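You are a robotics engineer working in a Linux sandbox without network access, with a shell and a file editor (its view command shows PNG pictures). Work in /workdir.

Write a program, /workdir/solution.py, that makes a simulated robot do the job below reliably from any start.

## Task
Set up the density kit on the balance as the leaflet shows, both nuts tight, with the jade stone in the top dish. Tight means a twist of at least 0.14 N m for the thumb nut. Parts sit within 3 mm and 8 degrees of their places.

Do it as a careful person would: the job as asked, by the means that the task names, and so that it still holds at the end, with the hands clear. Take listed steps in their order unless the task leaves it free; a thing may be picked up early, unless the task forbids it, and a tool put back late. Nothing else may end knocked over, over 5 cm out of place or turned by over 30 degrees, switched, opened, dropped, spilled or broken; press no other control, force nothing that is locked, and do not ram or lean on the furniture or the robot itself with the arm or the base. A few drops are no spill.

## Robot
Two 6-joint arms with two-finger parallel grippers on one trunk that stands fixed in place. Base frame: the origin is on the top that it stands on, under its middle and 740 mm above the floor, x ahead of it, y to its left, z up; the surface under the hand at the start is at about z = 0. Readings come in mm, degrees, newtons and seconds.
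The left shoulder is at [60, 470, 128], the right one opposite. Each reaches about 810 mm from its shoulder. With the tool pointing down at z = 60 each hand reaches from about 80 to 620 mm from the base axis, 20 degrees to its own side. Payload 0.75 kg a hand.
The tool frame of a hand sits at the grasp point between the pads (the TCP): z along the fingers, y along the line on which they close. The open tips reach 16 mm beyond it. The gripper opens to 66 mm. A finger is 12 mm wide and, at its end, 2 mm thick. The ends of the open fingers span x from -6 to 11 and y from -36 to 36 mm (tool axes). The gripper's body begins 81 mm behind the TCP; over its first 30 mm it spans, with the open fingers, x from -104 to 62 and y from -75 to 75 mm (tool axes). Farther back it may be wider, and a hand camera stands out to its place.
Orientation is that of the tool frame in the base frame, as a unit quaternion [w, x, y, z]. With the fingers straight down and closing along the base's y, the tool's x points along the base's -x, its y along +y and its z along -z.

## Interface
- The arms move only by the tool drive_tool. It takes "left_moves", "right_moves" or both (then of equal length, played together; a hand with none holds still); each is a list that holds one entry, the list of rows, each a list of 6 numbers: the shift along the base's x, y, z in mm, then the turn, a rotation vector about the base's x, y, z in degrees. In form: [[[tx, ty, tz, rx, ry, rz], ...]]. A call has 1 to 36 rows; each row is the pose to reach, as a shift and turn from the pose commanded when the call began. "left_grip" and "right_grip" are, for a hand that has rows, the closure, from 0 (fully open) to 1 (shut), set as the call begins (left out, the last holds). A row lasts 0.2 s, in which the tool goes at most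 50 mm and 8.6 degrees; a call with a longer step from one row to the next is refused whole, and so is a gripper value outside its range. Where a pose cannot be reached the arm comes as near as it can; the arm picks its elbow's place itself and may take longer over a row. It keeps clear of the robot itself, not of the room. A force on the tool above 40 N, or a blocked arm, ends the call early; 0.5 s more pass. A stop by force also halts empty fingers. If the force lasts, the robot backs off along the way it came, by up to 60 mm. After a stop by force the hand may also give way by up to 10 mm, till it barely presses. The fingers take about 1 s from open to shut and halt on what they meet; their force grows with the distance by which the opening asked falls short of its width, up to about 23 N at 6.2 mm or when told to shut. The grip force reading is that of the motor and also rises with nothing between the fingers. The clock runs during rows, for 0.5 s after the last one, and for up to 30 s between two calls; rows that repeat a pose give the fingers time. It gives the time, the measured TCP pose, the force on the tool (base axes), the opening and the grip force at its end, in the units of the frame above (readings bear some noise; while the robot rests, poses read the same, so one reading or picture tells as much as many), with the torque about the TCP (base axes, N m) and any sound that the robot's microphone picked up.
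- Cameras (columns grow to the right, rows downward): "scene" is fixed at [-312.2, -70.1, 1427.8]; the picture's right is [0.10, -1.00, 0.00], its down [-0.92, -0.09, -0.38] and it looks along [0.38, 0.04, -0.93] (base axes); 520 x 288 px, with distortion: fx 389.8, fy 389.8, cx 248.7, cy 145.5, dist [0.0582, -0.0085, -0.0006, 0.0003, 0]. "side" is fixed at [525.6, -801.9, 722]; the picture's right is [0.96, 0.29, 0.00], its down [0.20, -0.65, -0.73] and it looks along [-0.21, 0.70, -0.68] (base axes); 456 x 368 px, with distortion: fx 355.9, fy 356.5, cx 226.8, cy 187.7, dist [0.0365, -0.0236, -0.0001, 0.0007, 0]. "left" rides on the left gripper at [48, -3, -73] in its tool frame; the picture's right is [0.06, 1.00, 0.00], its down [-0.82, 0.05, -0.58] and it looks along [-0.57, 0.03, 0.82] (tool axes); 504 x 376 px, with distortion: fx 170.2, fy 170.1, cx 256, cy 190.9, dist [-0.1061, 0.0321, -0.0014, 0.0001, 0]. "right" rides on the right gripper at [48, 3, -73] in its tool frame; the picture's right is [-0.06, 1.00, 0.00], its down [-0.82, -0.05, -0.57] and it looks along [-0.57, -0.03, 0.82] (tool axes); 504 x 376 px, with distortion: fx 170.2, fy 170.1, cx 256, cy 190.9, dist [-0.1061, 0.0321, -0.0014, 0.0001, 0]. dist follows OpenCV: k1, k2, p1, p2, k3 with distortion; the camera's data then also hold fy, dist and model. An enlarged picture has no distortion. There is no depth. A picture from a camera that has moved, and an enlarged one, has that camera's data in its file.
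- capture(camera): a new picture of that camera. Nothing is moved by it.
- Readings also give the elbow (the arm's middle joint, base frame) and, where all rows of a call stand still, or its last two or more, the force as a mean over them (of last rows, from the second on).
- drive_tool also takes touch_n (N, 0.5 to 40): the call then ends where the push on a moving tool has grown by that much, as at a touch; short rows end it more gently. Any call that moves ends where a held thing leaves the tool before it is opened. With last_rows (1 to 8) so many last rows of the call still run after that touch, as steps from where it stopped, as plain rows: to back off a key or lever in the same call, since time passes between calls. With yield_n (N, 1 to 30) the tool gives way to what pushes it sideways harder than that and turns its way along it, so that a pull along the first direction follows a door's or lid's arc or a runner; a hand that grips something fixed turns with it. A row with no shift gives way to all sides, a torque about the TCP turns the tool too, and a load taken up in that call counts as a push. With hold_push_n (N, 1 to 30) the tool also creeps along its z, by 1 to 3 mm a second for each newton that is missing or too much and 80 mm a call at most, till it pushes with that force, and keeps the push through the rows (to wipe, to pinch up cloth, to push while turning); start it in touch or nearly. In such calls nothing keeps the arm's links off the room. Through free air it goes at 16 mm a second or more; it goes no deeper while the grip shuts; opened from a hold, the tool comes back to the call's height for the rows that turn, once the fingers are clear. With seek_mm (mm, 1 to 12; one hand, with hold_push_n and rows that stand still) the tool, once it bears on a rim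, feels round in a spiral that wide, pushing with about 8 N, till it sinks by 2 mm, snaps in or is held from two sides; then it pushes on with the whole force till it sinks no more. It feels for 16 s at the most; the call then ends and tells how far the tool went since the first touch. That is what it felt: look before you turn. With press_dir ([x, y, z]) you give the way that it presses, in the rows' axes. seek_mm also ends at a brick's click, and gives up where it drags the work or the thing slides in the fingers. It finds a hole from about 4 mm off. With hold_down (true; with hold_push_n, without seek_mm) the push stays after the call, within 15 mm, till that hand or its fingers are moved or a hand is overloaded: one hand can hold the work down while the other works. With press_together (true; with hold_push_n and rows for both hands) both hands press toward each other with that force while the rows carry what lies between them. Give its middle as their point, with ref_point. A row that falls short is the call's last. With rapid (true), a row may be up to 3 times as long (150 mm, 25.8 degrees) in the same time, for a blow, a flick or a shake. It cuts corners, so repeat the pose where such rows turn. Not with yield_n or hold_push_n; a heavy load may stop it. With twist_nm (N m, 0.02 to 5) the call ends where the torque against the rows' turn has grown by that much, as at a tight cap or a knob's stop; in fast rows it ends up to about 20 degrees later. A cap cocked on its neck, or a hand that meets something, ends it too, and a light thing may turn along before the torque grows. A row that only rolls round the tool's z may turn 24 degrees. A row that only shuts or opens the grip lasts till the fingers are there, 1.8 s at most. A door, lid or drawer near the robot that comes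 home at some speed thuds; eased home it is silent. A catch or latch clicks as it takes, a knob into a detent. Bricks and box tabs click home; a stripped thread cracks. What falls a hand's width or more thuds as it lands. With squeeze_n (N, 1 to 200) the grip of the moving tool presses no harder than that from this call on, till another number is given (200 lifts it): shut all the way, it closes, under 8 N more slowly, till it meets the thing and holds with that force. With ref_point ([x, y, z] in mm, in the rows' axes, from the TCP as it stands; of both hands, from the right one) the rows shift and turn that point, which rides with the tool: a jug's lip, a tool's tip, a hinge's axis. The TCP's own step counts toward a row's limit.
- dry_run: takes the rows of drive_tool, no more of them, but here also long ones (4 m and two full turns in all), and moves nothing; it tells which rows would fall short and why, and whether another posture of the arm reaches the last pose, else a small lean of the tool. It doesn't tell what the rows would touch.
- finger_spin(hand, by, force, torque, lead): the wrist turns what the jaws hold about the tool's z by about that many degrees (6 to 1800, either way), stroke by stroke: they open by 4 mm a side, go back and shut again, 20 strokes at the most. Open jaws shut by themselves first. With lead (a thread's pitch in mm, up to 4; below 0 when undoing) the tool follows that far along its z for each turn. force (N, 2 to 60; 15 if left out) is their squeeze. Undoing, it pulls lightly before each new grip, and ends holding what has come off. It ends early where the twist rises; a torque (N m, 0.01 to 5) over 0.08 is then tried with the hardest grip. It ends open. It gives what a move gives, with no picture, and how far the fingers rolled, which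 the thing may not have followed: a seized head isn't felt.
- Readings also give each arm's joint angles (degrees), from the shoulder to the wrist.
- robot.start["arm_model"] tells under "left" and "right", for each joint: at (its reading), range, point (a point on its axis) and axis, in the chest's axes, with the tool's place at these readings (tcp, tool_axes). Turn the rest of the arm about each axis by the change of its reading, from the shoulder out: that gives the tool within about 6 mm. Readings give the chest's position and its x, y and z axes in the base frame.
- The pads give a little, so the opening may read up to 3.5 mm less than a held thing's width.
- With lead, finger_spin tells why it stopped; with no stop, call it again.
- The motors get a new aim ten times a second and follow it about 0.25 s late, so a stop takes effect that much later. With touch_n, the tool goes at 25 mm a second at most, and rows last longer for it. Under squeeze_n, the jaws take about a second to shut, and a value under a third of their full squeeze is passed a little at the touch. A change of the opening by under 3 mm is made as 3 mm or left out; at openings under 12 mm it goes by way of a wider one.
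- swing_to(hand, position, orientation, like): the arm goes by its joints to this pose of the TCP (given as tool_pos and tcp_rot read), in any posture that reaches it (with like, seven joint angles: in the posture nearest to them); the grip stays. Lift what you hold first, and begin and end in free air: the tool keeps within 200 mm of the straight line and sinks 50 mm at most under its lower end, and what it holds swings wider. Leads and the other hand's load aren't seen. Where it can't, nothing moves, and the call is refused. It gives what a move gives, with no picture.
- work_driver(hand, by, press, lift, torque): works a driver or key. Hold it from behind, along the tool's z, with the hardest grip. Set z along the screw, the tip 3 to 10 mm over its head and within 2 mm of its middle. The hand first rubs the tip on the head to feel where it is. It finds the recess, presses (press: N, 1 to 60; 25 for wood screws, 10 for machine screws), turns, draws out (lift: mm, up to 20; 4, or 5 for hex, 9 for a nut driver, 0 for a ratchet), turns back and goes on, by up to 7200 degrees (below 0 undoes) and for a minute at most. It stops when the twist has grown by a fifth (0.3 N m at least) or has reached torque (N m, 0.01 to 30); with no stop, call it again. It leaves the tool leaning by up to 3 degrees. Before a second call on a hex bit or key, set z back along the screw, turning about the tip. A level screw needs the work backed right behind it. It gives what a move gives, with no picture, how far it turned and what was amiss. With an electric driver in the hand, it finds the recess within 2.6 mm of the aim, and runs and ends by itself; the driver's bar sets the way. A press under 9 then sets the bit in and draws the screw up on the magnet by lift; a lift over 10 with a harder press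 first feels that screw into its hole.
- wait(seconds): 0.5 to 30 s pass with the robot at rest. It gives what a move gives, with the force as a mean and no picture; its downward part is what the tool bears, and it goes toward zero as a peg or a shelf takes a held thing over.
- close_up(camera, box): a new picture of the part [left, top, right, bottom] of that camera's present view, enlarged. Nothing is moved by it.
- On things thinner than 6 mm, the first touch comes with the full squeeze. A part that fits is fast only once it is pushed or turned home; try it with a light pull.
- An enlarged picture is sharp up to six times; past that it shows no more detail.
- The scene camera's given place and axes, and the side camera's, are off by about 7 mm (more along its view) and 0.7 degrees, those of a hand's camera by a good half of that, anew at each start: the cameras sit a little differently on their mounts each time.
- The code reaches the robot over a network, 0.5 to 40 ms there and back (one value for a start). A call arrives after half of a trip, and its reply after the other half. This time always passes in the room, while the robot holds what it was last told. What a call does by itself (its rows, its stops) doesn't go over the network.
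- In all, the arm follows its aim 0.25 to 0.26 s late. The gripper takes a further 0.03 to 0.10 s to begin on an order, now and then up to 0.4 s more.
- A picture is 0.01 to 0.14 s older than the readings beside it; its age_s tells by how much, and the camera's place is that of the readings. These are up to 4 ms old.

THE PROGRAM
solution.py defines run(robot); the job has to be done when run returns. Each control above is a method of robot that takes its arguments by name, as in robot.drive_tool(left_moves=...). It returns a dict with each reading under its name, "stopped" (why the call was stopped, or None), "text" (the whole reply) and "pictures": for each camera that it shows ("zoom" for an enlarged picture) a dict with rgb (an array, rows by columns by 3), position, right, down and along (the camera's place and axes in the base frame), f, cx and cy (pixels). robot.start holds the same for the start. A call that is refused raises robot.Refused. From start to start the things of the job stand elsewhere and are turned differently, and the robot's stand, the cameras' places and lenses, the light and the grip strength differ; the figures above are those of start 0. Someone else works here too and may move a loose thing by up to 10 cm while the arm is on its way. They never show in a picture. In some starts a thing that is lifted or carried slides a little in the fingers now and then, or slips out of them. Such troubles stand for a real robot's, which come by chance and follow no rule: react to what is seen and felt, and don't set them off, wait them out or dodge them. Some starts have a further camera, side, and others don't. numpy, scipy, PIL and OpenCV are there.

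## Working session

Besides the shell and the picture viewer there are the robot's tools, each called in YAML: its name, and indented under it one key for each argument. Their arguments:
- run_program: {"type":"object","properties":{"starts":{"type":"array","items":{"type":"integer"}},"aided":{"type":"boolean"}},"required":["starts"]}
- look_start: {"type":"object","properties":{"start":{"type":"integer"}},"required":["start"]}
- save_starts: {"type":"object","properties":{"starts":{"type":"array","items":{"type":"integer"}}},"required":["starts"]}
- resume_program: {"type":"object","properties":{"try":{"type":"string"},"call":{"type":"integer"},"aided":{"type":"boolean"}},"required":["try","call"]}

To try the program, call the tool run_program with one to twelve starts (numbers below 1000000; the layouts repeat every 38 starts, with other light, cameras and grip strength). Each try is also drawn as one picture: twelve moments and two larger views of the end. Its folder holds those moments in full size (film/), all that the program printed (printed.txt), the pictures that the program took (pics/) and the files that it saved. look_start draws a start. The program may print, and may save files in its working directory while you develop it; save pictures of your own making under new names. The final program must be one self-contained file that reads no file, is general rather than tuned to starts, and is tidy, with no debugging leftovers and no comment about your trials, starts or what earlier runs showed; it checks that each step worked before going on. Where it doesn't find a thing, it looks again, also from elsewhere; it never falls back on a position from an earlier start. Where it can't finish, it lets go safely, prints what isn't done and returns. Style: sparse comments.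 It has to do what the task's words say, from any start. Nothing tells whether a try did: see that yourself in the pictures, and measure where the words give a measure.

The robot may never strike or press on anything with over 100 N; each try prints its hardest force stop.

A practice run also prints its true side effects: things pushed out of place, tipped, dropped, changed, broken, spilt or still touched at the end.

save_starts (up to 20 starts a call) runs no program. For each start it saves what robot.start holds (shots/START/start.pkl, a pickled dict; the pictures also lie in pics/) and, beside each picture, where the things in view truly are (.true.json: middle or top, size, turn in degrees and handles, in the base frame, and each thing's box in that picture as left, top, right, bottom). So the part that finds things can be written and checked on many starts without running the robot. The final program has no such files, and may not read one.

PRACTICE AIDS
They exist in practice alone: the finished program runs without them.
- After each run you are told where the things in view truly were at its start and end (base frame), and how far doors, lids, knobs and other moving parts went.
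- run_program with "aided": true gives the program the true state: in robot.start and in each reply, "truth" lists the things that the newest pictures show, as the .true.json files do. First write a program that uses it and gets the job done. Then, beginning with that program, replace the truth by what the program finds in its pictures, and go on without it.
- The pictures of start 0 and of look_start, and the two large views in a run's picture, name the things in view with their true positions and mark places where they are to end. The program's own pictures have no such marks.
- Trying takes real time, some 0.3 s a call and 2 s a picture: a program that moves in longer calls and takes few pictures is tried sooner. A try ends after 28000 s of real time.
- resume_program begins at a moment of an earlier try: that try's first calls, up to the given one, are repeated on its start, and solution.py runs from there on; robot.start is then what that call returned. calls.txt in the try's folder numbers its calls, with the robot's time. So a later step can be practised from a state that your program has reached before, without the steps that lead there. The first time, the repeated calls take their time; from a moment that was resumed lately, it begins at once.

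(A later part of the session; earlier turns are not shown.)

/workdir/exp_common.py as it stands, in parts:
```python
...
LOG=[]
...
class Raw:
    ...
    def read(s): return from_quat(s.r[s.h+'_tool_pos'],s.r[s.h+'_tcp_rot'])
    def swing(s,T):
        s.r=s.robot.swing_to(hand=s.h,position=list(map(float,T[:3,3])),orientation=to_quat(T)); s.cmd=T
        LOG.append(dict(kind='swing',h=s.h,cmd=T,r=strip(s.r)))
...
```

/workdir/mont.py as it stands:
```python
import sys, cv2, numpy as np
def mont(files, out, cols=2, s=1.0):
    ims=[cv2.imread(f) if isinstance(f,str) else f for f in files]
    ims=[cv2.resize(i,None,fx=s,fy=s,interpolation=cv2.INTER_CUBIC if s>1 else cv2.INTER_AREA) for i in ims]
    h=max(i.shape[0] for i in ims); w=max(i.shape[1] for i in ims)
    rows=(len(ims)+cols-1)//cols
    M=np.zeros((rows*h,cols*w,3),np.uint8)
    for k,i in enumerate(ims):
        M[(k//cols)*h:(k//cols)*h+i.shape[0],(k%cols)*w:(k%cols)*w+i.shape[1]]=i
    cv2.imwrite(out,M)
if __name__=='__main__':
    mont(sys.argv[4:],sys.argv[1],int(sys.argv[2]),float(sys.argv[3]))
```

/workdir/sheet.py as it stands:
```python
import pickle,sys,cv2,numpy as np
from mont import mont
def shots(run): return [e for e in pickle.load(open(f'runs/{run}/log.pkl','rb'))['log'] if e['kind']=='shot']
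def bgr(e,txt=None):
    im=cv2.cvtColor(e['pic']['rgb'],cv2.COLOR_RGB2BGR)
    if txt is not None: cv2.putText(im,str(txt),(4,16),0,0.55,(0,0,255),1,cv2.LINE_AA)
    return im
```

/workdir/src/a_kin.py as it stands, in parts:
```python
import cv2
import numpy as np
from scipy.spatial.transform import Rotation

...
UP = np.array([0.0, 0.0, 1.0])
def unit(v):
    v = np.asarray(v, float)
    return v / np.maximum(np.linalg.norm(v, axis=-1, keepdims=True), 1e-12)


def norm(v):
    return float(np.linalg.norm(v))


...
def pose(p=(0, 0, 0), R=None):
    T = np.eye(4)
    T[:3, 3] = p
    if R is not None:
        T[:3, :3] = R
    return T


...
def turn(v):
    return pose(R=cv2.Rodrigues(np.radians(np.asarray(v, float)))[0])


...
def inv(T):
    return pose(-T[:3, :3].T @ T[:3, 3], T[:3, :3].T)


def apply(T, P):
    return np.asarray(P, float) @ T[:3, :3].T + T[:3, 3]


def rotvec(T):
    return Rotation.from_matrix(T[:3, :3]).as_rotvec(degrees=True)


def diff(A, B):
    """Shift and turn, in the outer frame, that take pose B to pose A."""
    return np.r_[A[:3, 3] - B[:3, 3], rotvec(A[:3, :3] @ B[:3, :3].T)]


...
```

View /workdir/runs/006_start1/film.png

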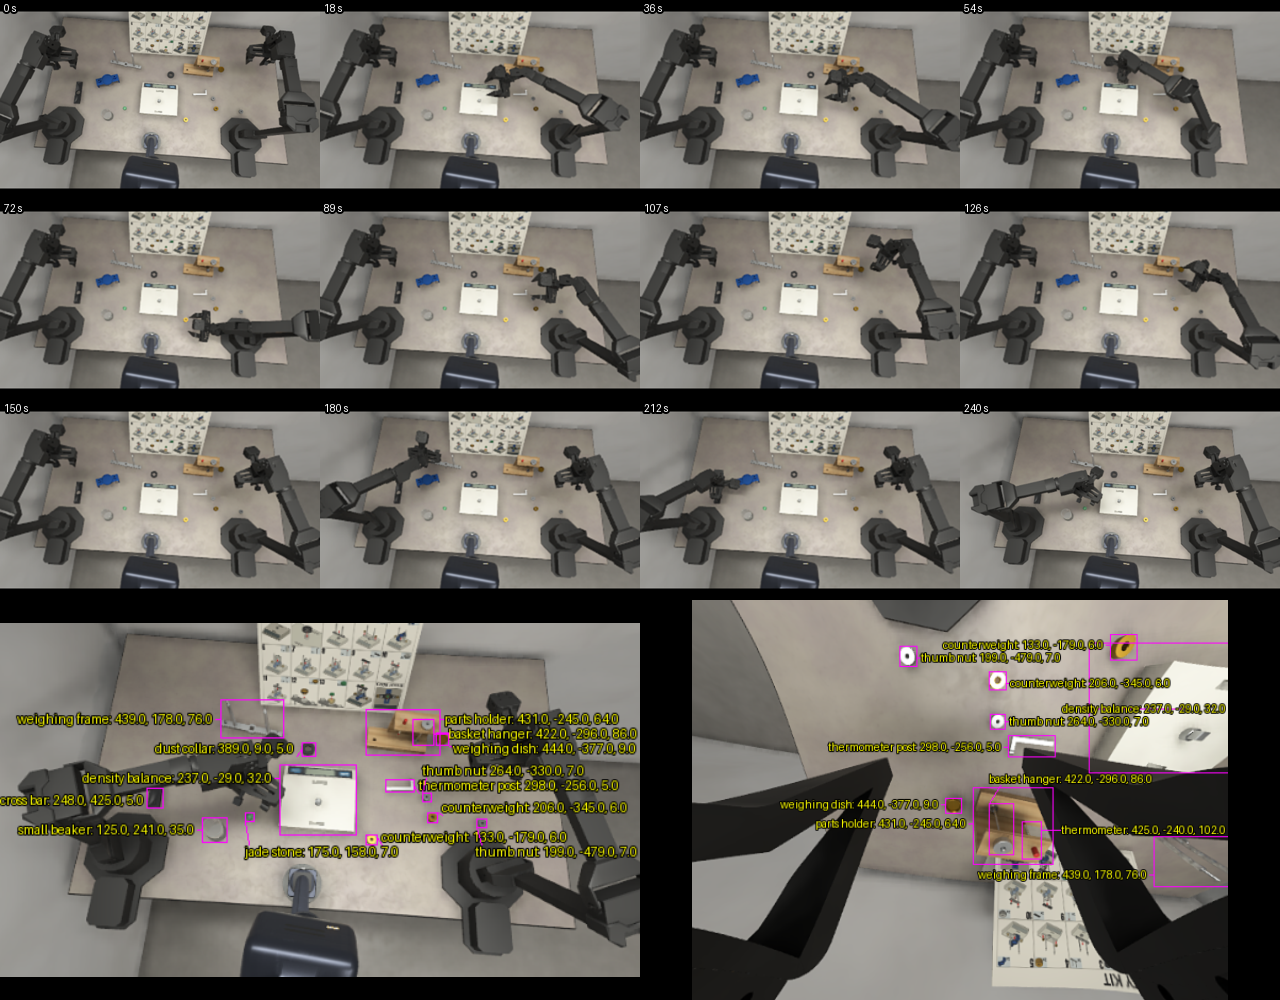

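View /workdir/tmp/a.png

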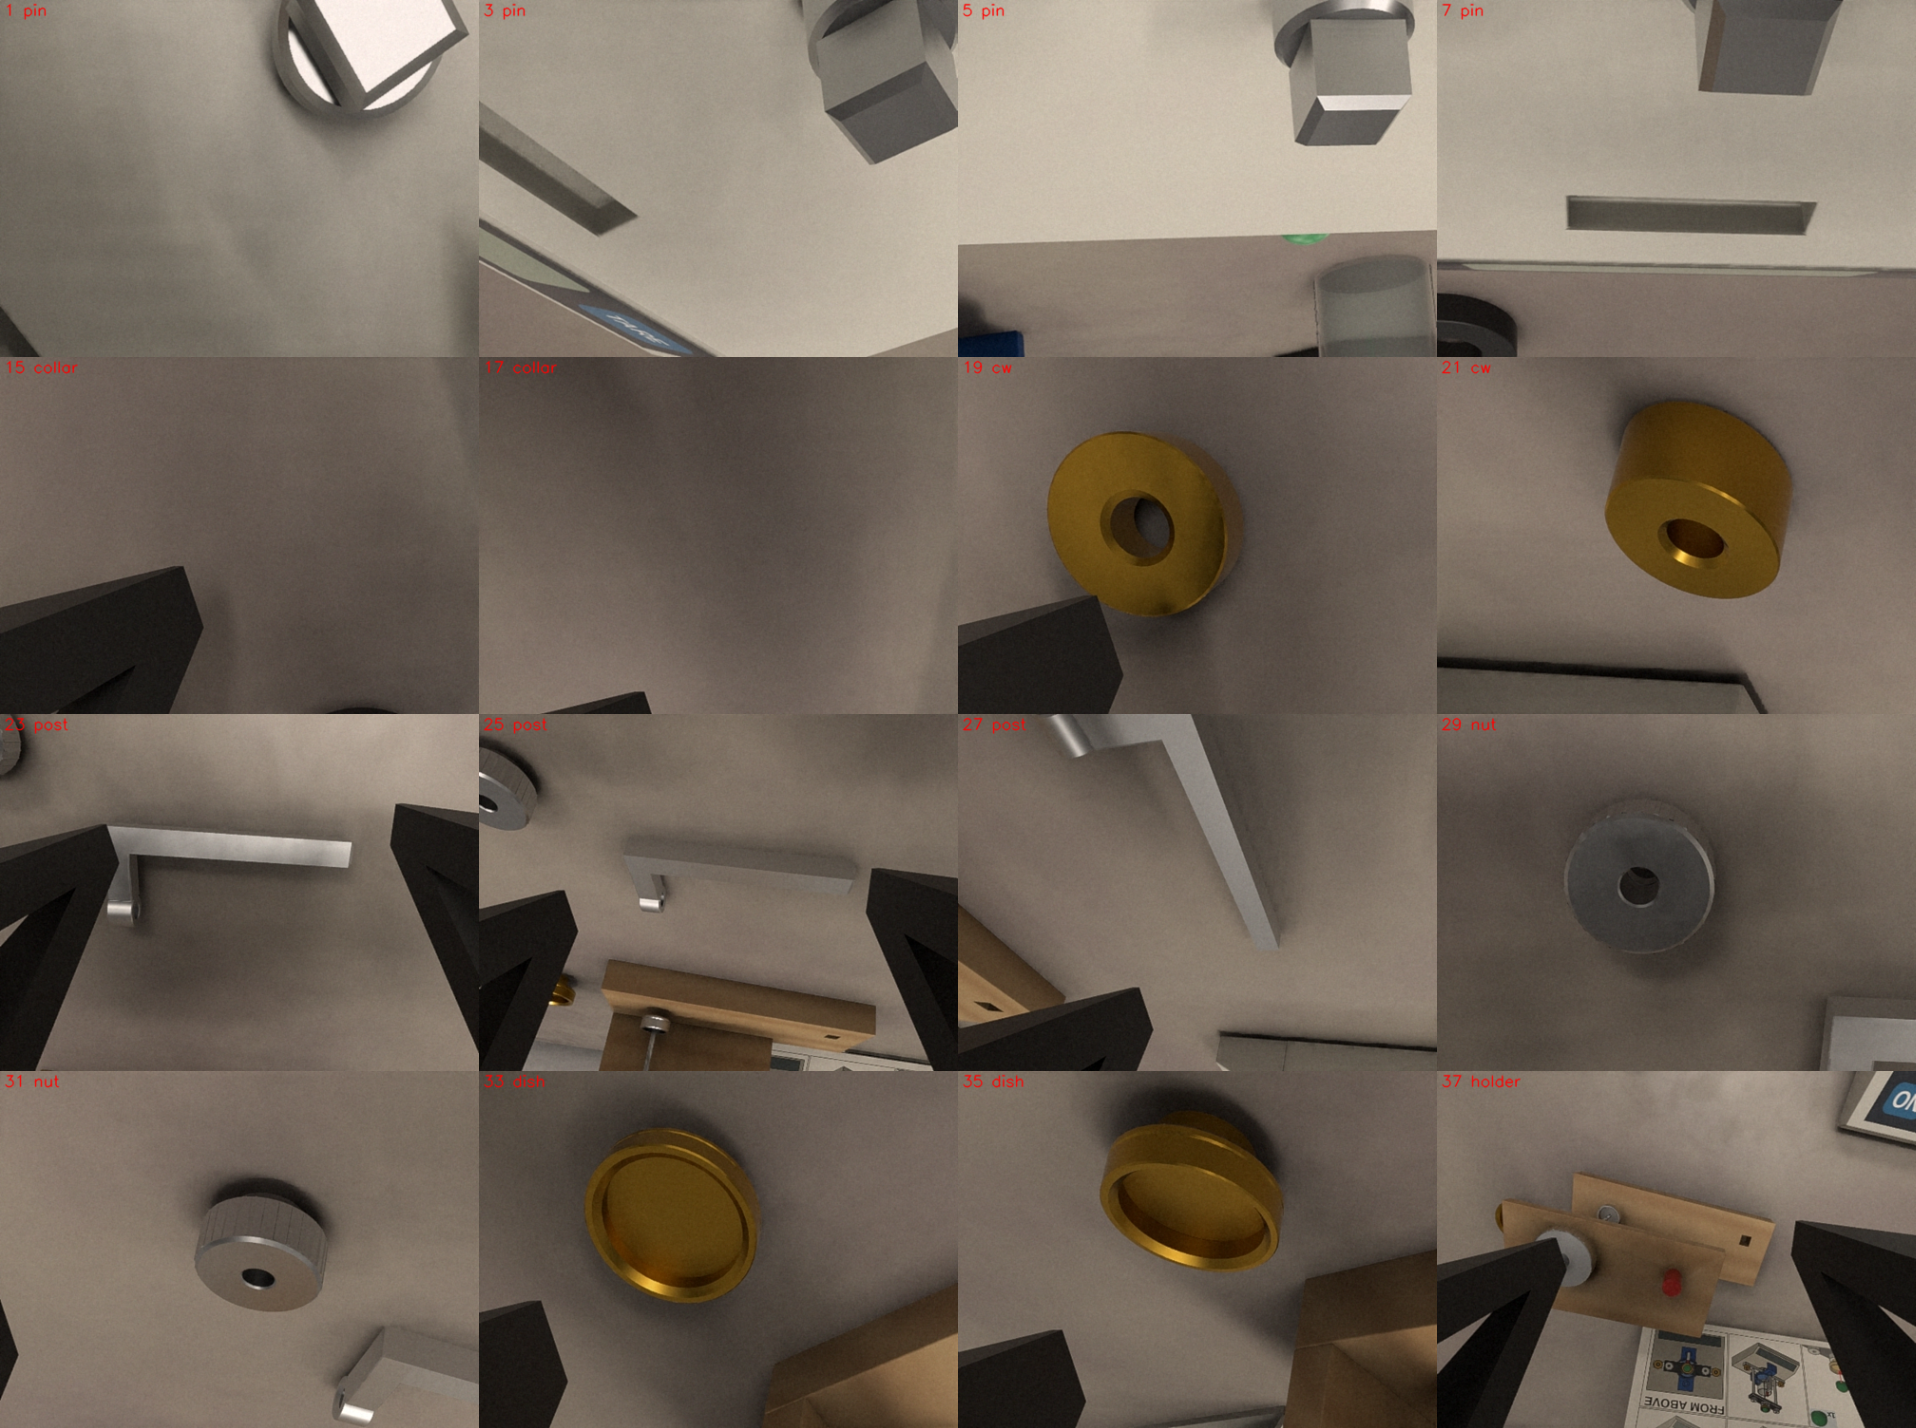

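View /workdir/tmp/b.png

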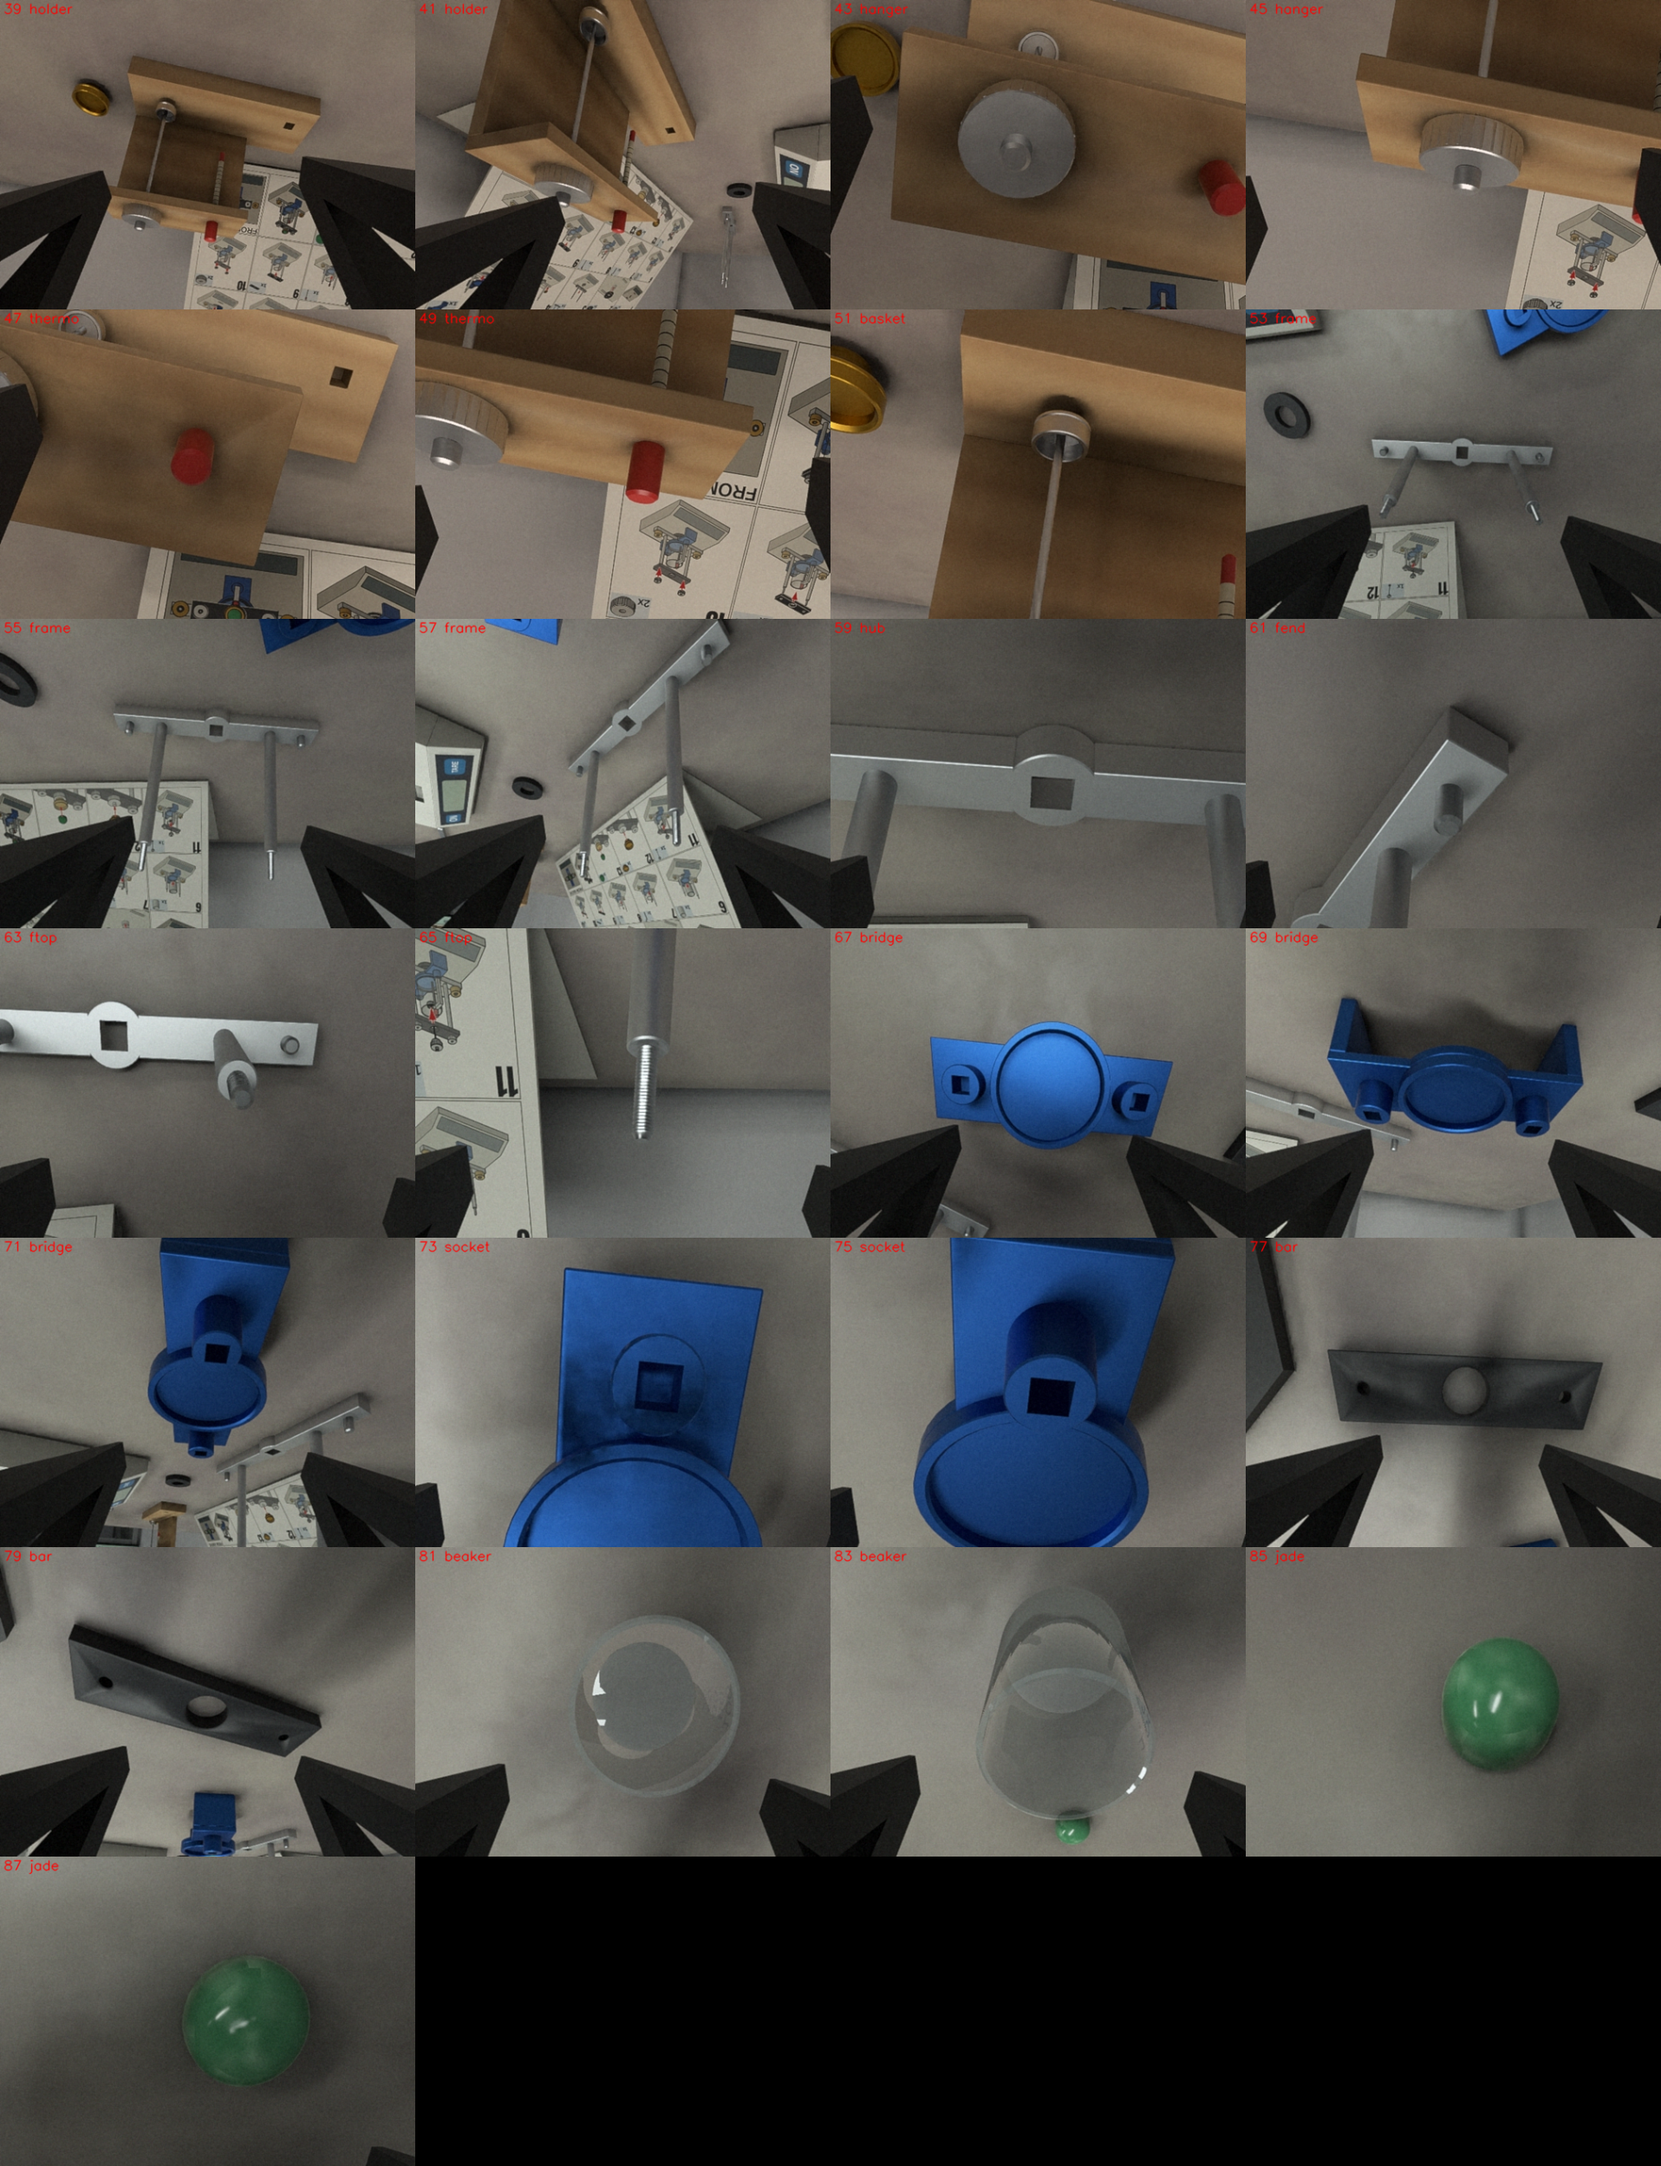

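```bash
cd /workdir
cat > src/b_vision.py <<'EOF'


# ---------------------------------------------------------------- solid models
class Shape:
    """Edges to match in pictures, and convex solids that hide things and take up room."""

    def __init__(self):
        self.rows, self.cones, self.solids, self.count_edges = [], [], [], 0
        self._edges = self._skin = None

    def count(self, length):
        return max(3, int(round(length / 0.8)))

    def _add(self, P, D, A, B, ds, w):
        n = len(P)
        cols = [np.broadcast_to(np.asarray(c, float), (n, 3)) for c in (P, D, A, B)]
        self.rows.append(np.hstack(cols + [np.full((n, 3), (ds, w, self.count_edges))]))
        self.count_edges += 1

    def line(self, a, b, n1, n2=None, w=1.0):
        a, b = np.asarray(a, float), np.asarray(b, float)
        n = self.count(norm(b - a))
        P = a + np.outer((np.arange(n) + 0.5) / n, b - a)
        self._add(P, unit(b - a), n1, n1 if n2 is None else n2, norm(b - a) / n, w)

    def loop(self, corners, normal=UP, w=1.0):
        for a, b in zip(corners, np.roll(corners, -1, axis=0)):
            self.line(a, b, normal, w=w)

    def circle(self, T, r, z, n1=(0, 1), n2=None, w=1.0, arc=(0, 360)):
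        """A circle round T's z; the faces' normals are given as (outward, upward)."""
        span = np.radians(arc[1] - arc[0])
        n = max(self.count(span * r), int(span * 6))
        a = np.radians(arc[0]) + span * (np.arange(n) + 0.5) / n
        R = T[:3, :3]
        out = np.c_[np.cos(a), np.sin(a)] @ R[:, :2].T
        A, B = (m[0] * out + m[1] * R[:, 2] for m in (n1, n1 if n2 is None else n2))
        self._add(T[:3, 3] + r * out + z * R[:, 2], np.cross(R[:, 2], out), A, B, span * r / n, w)

    def lathe(self, profile, T=np.eye(4), w=1.0, solid=True, skip=()):
        """A turned body; the profile of (radius, height) runs up the outside and in over the top."""
        p = np.asarray(profile, float)
        d = unit(np.diff(p, axis=0))
        N = np.c_[d[:, 1], -d[:, 0]]
        for i, (r, z) in enumerate(p):
            if r > 0 and i not in skip:
                self.circle(T, r, z, N[max(i - 1, 0)], N[min(i, len(N) - 1)], w)
        for (r0, z0), (r1, z1) in zip(p[:-1], p[1:]):
            if z1 - z0 > 0.05:
                if z1 - z0 > 1.6:
                    self.cones.append((T, r0, z0, r1, z1, w, self.count(z1 - z0)))
                if solid:
                    self.rod(min(r0, r1), z0, z1, T)

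    def rod(self, r, z0, z1, T=np.eye(4)):
        self.solids.append(('rod', inv(T), r, z0, z1))

    def hull(self, points, w=1.0, solid=True, keep=None):
        """A convex body. keep(a, b) picks the edges that show."""
        P = np.asarray(points, float)
        H = ConvexHull(P)
        if solid:
            self.solids.append(('hull', np.unique(H.equations.round(6), axis=0), P))
        found = []
        for i, near in enumerate(H.neighbors if w else ()):
            for j in near[near > i]:
                if H.equations[i, :3] @ H.equations[j, :3] < 0.999:
                    found.append((*sorted(set(H.simplices[i]) & set(H.simplices[j])), i, j))
        for a, b, i, j in sorted(found):
            if keep is None or keep(P[a], P[b]):
                self.line(P[a], P[b], H.equations[i, :3], H.equations[j, :3], w)

    def box(self, xs, ys, zs, **more):
        self.hull([(x, y, z) for x in xs for y in ys for z in zs], **more)

    def edges(self, eye):
        """Rows of point, tangent, two face normals, spacing, weight and edge number, as seen from eye."""
        if self._edges is None:
            self._edges = np.vstack(self.rows) if self.rows else np.zeros((0, 15))
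        out = [self._edges]
        for k, (T, r0, z0, r1, z1, w, n) in enumerate(self.cones):
            e = apply(inv(T), eye)
            reach = r0 + (r1 - r0) * (e[2] - z0) / (z1 - z0)
            half = np.arccos(np.clip(reach / max(np.hypot(e[0], e[1]), 1e-6), -1, 1))
            for s in (0, 1):
                a = np.arctan2(e[1], e[0]) + (2 * s - 1) * half
                A, B = apply(T, [[r * np.cos(a), r * np.sin(a), z] for r, z in ((r0, z0), (r1, z1))])
                P = A + np.outer((np.arange(n) + 0.5) / n, B - A)
                v = unit(eye - P)
                tail = (norm(B - A) / n, w * (0.2 < half < 2.9), self.count_edges + 2 * k + s)
                out.append(np.hstack([P, np.tile(unit(B - A), (n, 1)), v, -v, np.tile(tail, (n, 1))]))
        return np.vstack(out)

    def hides(self, P, eye, inset=0.12):
        """Whether the sight lines from the points to the eye pass through a solid."""
        hit = np.zeros(len(P), bool)
        V = eye - P
        with np.errstate(divide='ignore', invalid='ignore'):
            for s in self.solids:
                if s[0] == 'hull':
                    rate = V @ s[1][:, :3].T
                    t = -(P @ s[1][:, :3].T + s[1][:, 3] + inset) / np.where(rate == 0, 1e-12, rate)
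                    lo = np.where(rate < 0, t, 0).max(1)
                    hi = np.where(rate >= 0, t, 1).min(1)
                else:
                    p, v = apply(s[1], P), V @ s[1][:3, :3].T + 1e-9
                    a, b = (v[:, :2] ** 2).sum(1), (p[:, :2] * v[:, :2]).sum(1)
                    root = np.sqrt(b * b - a * ((p[:, :2] ** 2).sum(1) - (s[2] - inset) ** 2))
                    t0, t1 = (s[3] + inset - p[:, 2]) / v[:, 2], (s[4] - inset - p[:, 2]) / v[:, 2]
                    lo = np.maximum((-b - root) / a, np.minimum(t0, t1))
                    hi = np.minimum((-b + root) / a, np.maximum(t0, t1))
                hit |= np.maximum(lo, 0) < np.minimum(hi, 1)
        return hit

    def distance(self, P):
        """About how far the points lie outside the solids."""
        d = np.full(len(P), 1e3)
        for s in self.solids:
            if s[0] == 'hull':
                d = np.minimum(d, (P @ s[1][:, :3].T + s[1][:, 3]).max(1))
            else:
                p = apply(s[1], P)
                side = np.hypot(p[:, 0], p[:, 1]) - s[2]
                end = np.maximum(s[3] - p[:, 2], p[:, 2] - s[4])
                d = np.minimum(d, np.where((side > 0) & (end > 0), np.hypot(side, end), np.maximum(side, end)))
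        return d


# ---------------------------------------------------------------- pictures
class Picture:
    def __init__(self, data):
        self.rgb = np.ascontiguousarray(data['rgb'])
        self.h, self.w = self.rgb.shape[:2]
        self.f = np.array([data['f'], data.get('fy', data['f'])])
        self.c = np.array([data['cx'], data['cy']])
        self.dist = np.array(data.get('dist', np.zeros(5)), float)
        U, _, Vt = np.linalg.svd(np.c_[data['right'], data['down'], data['along']])
        self.given = pose(data['position'], U @ Vt)
        # The square root evens out the grain between light and dark parts.
        self.img = cv2.GaussianBlur(np.sqrt(self.rgb.astype(np.float32) + 12) * 22, (0, 0), 0.6)
        self.grain = max(0.25, float(np.median(np.abs(np.diff(self.img[::3], axis=1)))))
        self._slopes = {}

    def project(self, P):
        """Pixels of points given in the camera's frame."""
        z = np.maximum(P[..., 2], 1e-3)
        x, y = np.clip(P[..., 0] / z, -9, 9), np.clip(P[..., 1] / z, -9, 9)
        if self.dist.any():
            k1, k2, p1, p2, k3 = self.dist
            r2 = np.minimum(x * x + y * y, 5.0 if k2 >= 0 else 1.5)
            g = 1 + r2 * (k1 + r2 * (k2 + r2 * k3))
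            x, y = x * g + 2 * p1 * x * y + p2 * (r2 + 2 * x * x), y * g + p1 * (r2 + 2 * y * y) + 2 * p2 * x * y
        return np.stack([x, y], -1) * self.f + self.c

    def inside(self, u, margin=3):
        return ((u > margin) & (u < np.array([self.w, self.h]) - 1 - margin)).all(-1)

    def pick(self, img, u):
        flat = np.asarray(u, np.float32).reshape(u.shape[0], -1, 2)
        return cv2.remap(img, flat, None, cv2.INTER_LINEAR, borderMode=cv2.BORDER_REPLICATE)

    def slopes(self, blur):
        """How surely an edge runs through each pixel, for normals in 12 directions."""
        if blur not in self._slopes:
            g = cv2.GaussianBlur(self.img, (0, 0), 0.9)
            gx, gy = (cv2.Sobel(g, cv2.CV_32F, i, 1 - i, ksize=3) / 8 for i in (1, 0))
            xx, xy, yy = (cv2.GaussianBlur(m.mean(2), (0, 0), 0.8) for m in (gx * gx, gx * gy, gy * gy))
            total = xx + yy + (0.7 * self.grain) ** 2
            maps = []
            for a in np.radians(np.arange(12) * 30.0):
                m = np.maximum((xx - yy) * np.cos(a) + 2 * xy * np.sin(a), 0) / total
                m = m * m * (0.5 + 0.5 * total / (total + 9))
                if blur:
                    m = cv2.GaussianBlur(cv2.dilate(m, np.ones((2 * blur + 1,) * 2, np.uint8)), (0, 0), 0.6 * blur)
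                maps.append(m - 0.5 * cv2.blur(m, (25 + 8 * blur,) * 2))
            self._slopes[blur] = np.array(maps)
        return self._slopes[blur]


def outline(pic, shape, T, others=(), gap=4.0):
    """Visible edge points of a shape whose pose in the camera's frame is T; others are (shape, pose)."""
    eye = inv(T)[:3, 3]
    E = shape.edges(eye)
    v = unit(eye - E[:, :3])
    f1, f2 = (v * E[:, 6:9]).sum(1), (v * E[:, 9:12]).sum(1)
    P = apply(T, E[:, :3])
    u = pic.project(P)
    t = (pic.project(apply(T, E[:, :3] + 0.05 * E[:, 3:6])) - u) / 0.05
    speed = np.linalg.norm(t, axis=1)
    ok = (np.maximum(f1, f2) > 0.03) & (P[:, 2] > 15) & pic.inside(u) & (E[:, 13] > 0)
    run = np.cumsum(speed * E[:, 12] * ok) / gap
    i = np.flatnonzero(ok & (np.diff(np.floor(run), prepend=-1) > 0))
    i = i[~shape.hides(E[i, :3], eye)]
    for other, S in others:
        if len(i):
            i = i[~other.hides(apply(inv(S), P[i]), inv(S)[:3, 3], -0.6)]
    t = unit(t[i])
    weight = E[i, 13] * np.where(np.minimum(f1, f2)[i] < 0, 1.0, 0.7)
    return SimpleNamespace(index=i, X=E[i, :3], u=u[i], t=t, n=np.c_[-t[:, 1], t[:, 0]], w=weight,
                           edge=E[i, 14].astype(int), scale=pic.f[0] / P[i, 2])


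def edges_near(pic, o, reach, most=5):
    """For each outline point: offsets and strengths of the picture's edges along its normal."""
    d = np.arange(-reach - 1.5, reach + 1.51, 0.5)
    along = np.array([-2.0, -1.0, 0.0, 1.0, 2.0])
    u = (o.u[:, None, None] + d[:, None, None] * o.n[:, None, None] + along[:, None] * o.t[:, None, None])
    strip = pic.pick(pic.img, u).reshape(len(o.u), len(d), len(along), 3).mean(2)
    g = np.sqrt(((strip[:, 3:] + strip[:, 2:-1] - strip[:, 1:-2] - strip[:, :-3]) ** 2).mean(2)) / 2
    left, mid, right = g[:, :-2], g[:, 1:-1], g[:, 2:]
    peak = np.where((mid > left) & (mid >= right), mid, 0)
    at = d[2:-3] + 0.25 + 0.25 * (right - left) / np.maximum(2 * mid - left - right, 1e-6)
    top = np.argsort(-peak, axis=1)[:, :most]
    at, peak = np.take_along_axis(at, top, 1), np.take_along_axis(peak, top, 1)
    sure = peak ** 3 / (peak ** 3 + (1.3 * pic.grain) ** 3)
    sure = sure * (0.45 + 0.55 * peak / (peak + 6))
    return np.where(peak > 0, at, 0), sure * pic.inside(o.u[:, None] + at[..., None] * o.n[:, None], 1)


def twist(x):
    return pose(x[:3], turn(x[3:])[:3, :3])


def untwist(T):
    return np.r_[T[:3, 3], rotvec(T)]


def pixel_rates(pic, T, o):
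    """Shift of the outline along its normals for a small twist of the shape in its own frame."""
    P = apply(T, o.X)
    G = np.stack([((pic.project(P + 0.01 * T[:3, k]) - o.u) * o.n).sum(1) for k in range(3)], 1) / 0.01
    return np.hstack([G, np.radians(np.cross(o.X, G))])


def solve_edges(J, at, sure, w, info, mean, spreads):
    """Annealed robust fit of the parameters x, so that J x meets the edges; info and mean are the prior."""
    x = np.zeros(J.shape[1])
    for s in spreads:
        p = sure * np.exp(-0.5 * ((at - (J @ x)[:, None]) / s) ** 2)
        total = p.sum(1)
        target = (p * at).sum(1) / np.maximum(total, 1e-9)
        weight = w * total / (total + 0.25) / (s * s + 0.3)
        H = J.T @ (J * weight[:, None])
        x = np.linalg.solve(H + info, J.T @ (weight * target) + info @ mean)
    return x, H, total, target
EOF
sed -i 's/^import cv2$/from types import SimpleNamespace\n\nimport cv2/; s/^from scipy.spatial.transform import Rotation/from scipy.spatial import ConvexHull\nfrom scipy.spatial.transform import Rotation/' src/a_kin.py
cat > dev.py <<'EOF'
import pickle,glob,sys,os,time
for _f in ['a_kin','b_vision']: exec(open(f'/workdir/src/{_f}.py').read())
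from mont import mont
np.set_printoptions(precision=2,suppress=True,linewidth=190)
def shots(run): return [e for e in pickle.load(open(f'/workdir/runs/{run}/log.pkl','rb'))['log'] if e['kind']=='shot']
def draw(pic,os_,txt='',s=2,crop=None,gain=1.0):
    im=cv2.resize(cv2.cvtColor(pic.rgb,cv2.COLOR_RGB2BGR),None,fx=s,fy=s,interpolation=cv2.INTER_CUBIC)
    if gain!=1: im=np.clip(im*gain,0,255).astype(np.uint8)
    for k,o in enumerate(os_):
        for u in o.u: cv2.circle(im,tuple(int(round(a)) for a in ((u+.5)*s-.5)*8),6,[(0,0,255),(0,255,0),(255,255,0),(255,0,255),(0,255,255)][k%5],-1,cv2.LINE_AA,3)
    cv2.putText(im,str(txt),(4,16),0,0.55,(0,255,255),1,cv2.LINE_AA)
    return im
def ray(pic,u):
    K=np.array([[pic.f[0],0,pic.c[0]],[0,pic.f[1],pic.c[1]],[0,0,1]])
    v=cv2.undistortPointsIter(np.array(u,float).reshape(-1,1,2),K,pic.dist,None,None,(3,100,1e-8)).reshape(-1,2)
    return np.c_[v,np.ones(len(v))]
EOF
python3 - <<'EOF'
exec(open('dev.py').read())
S=shots('006_start1')
mont([draw(Picture(S[i]['pic']),[],i,1) for i in (8,9,10,11,12,13)],'tmp/a.png',3,1.0)
EOF
```

```text
(no output)
```

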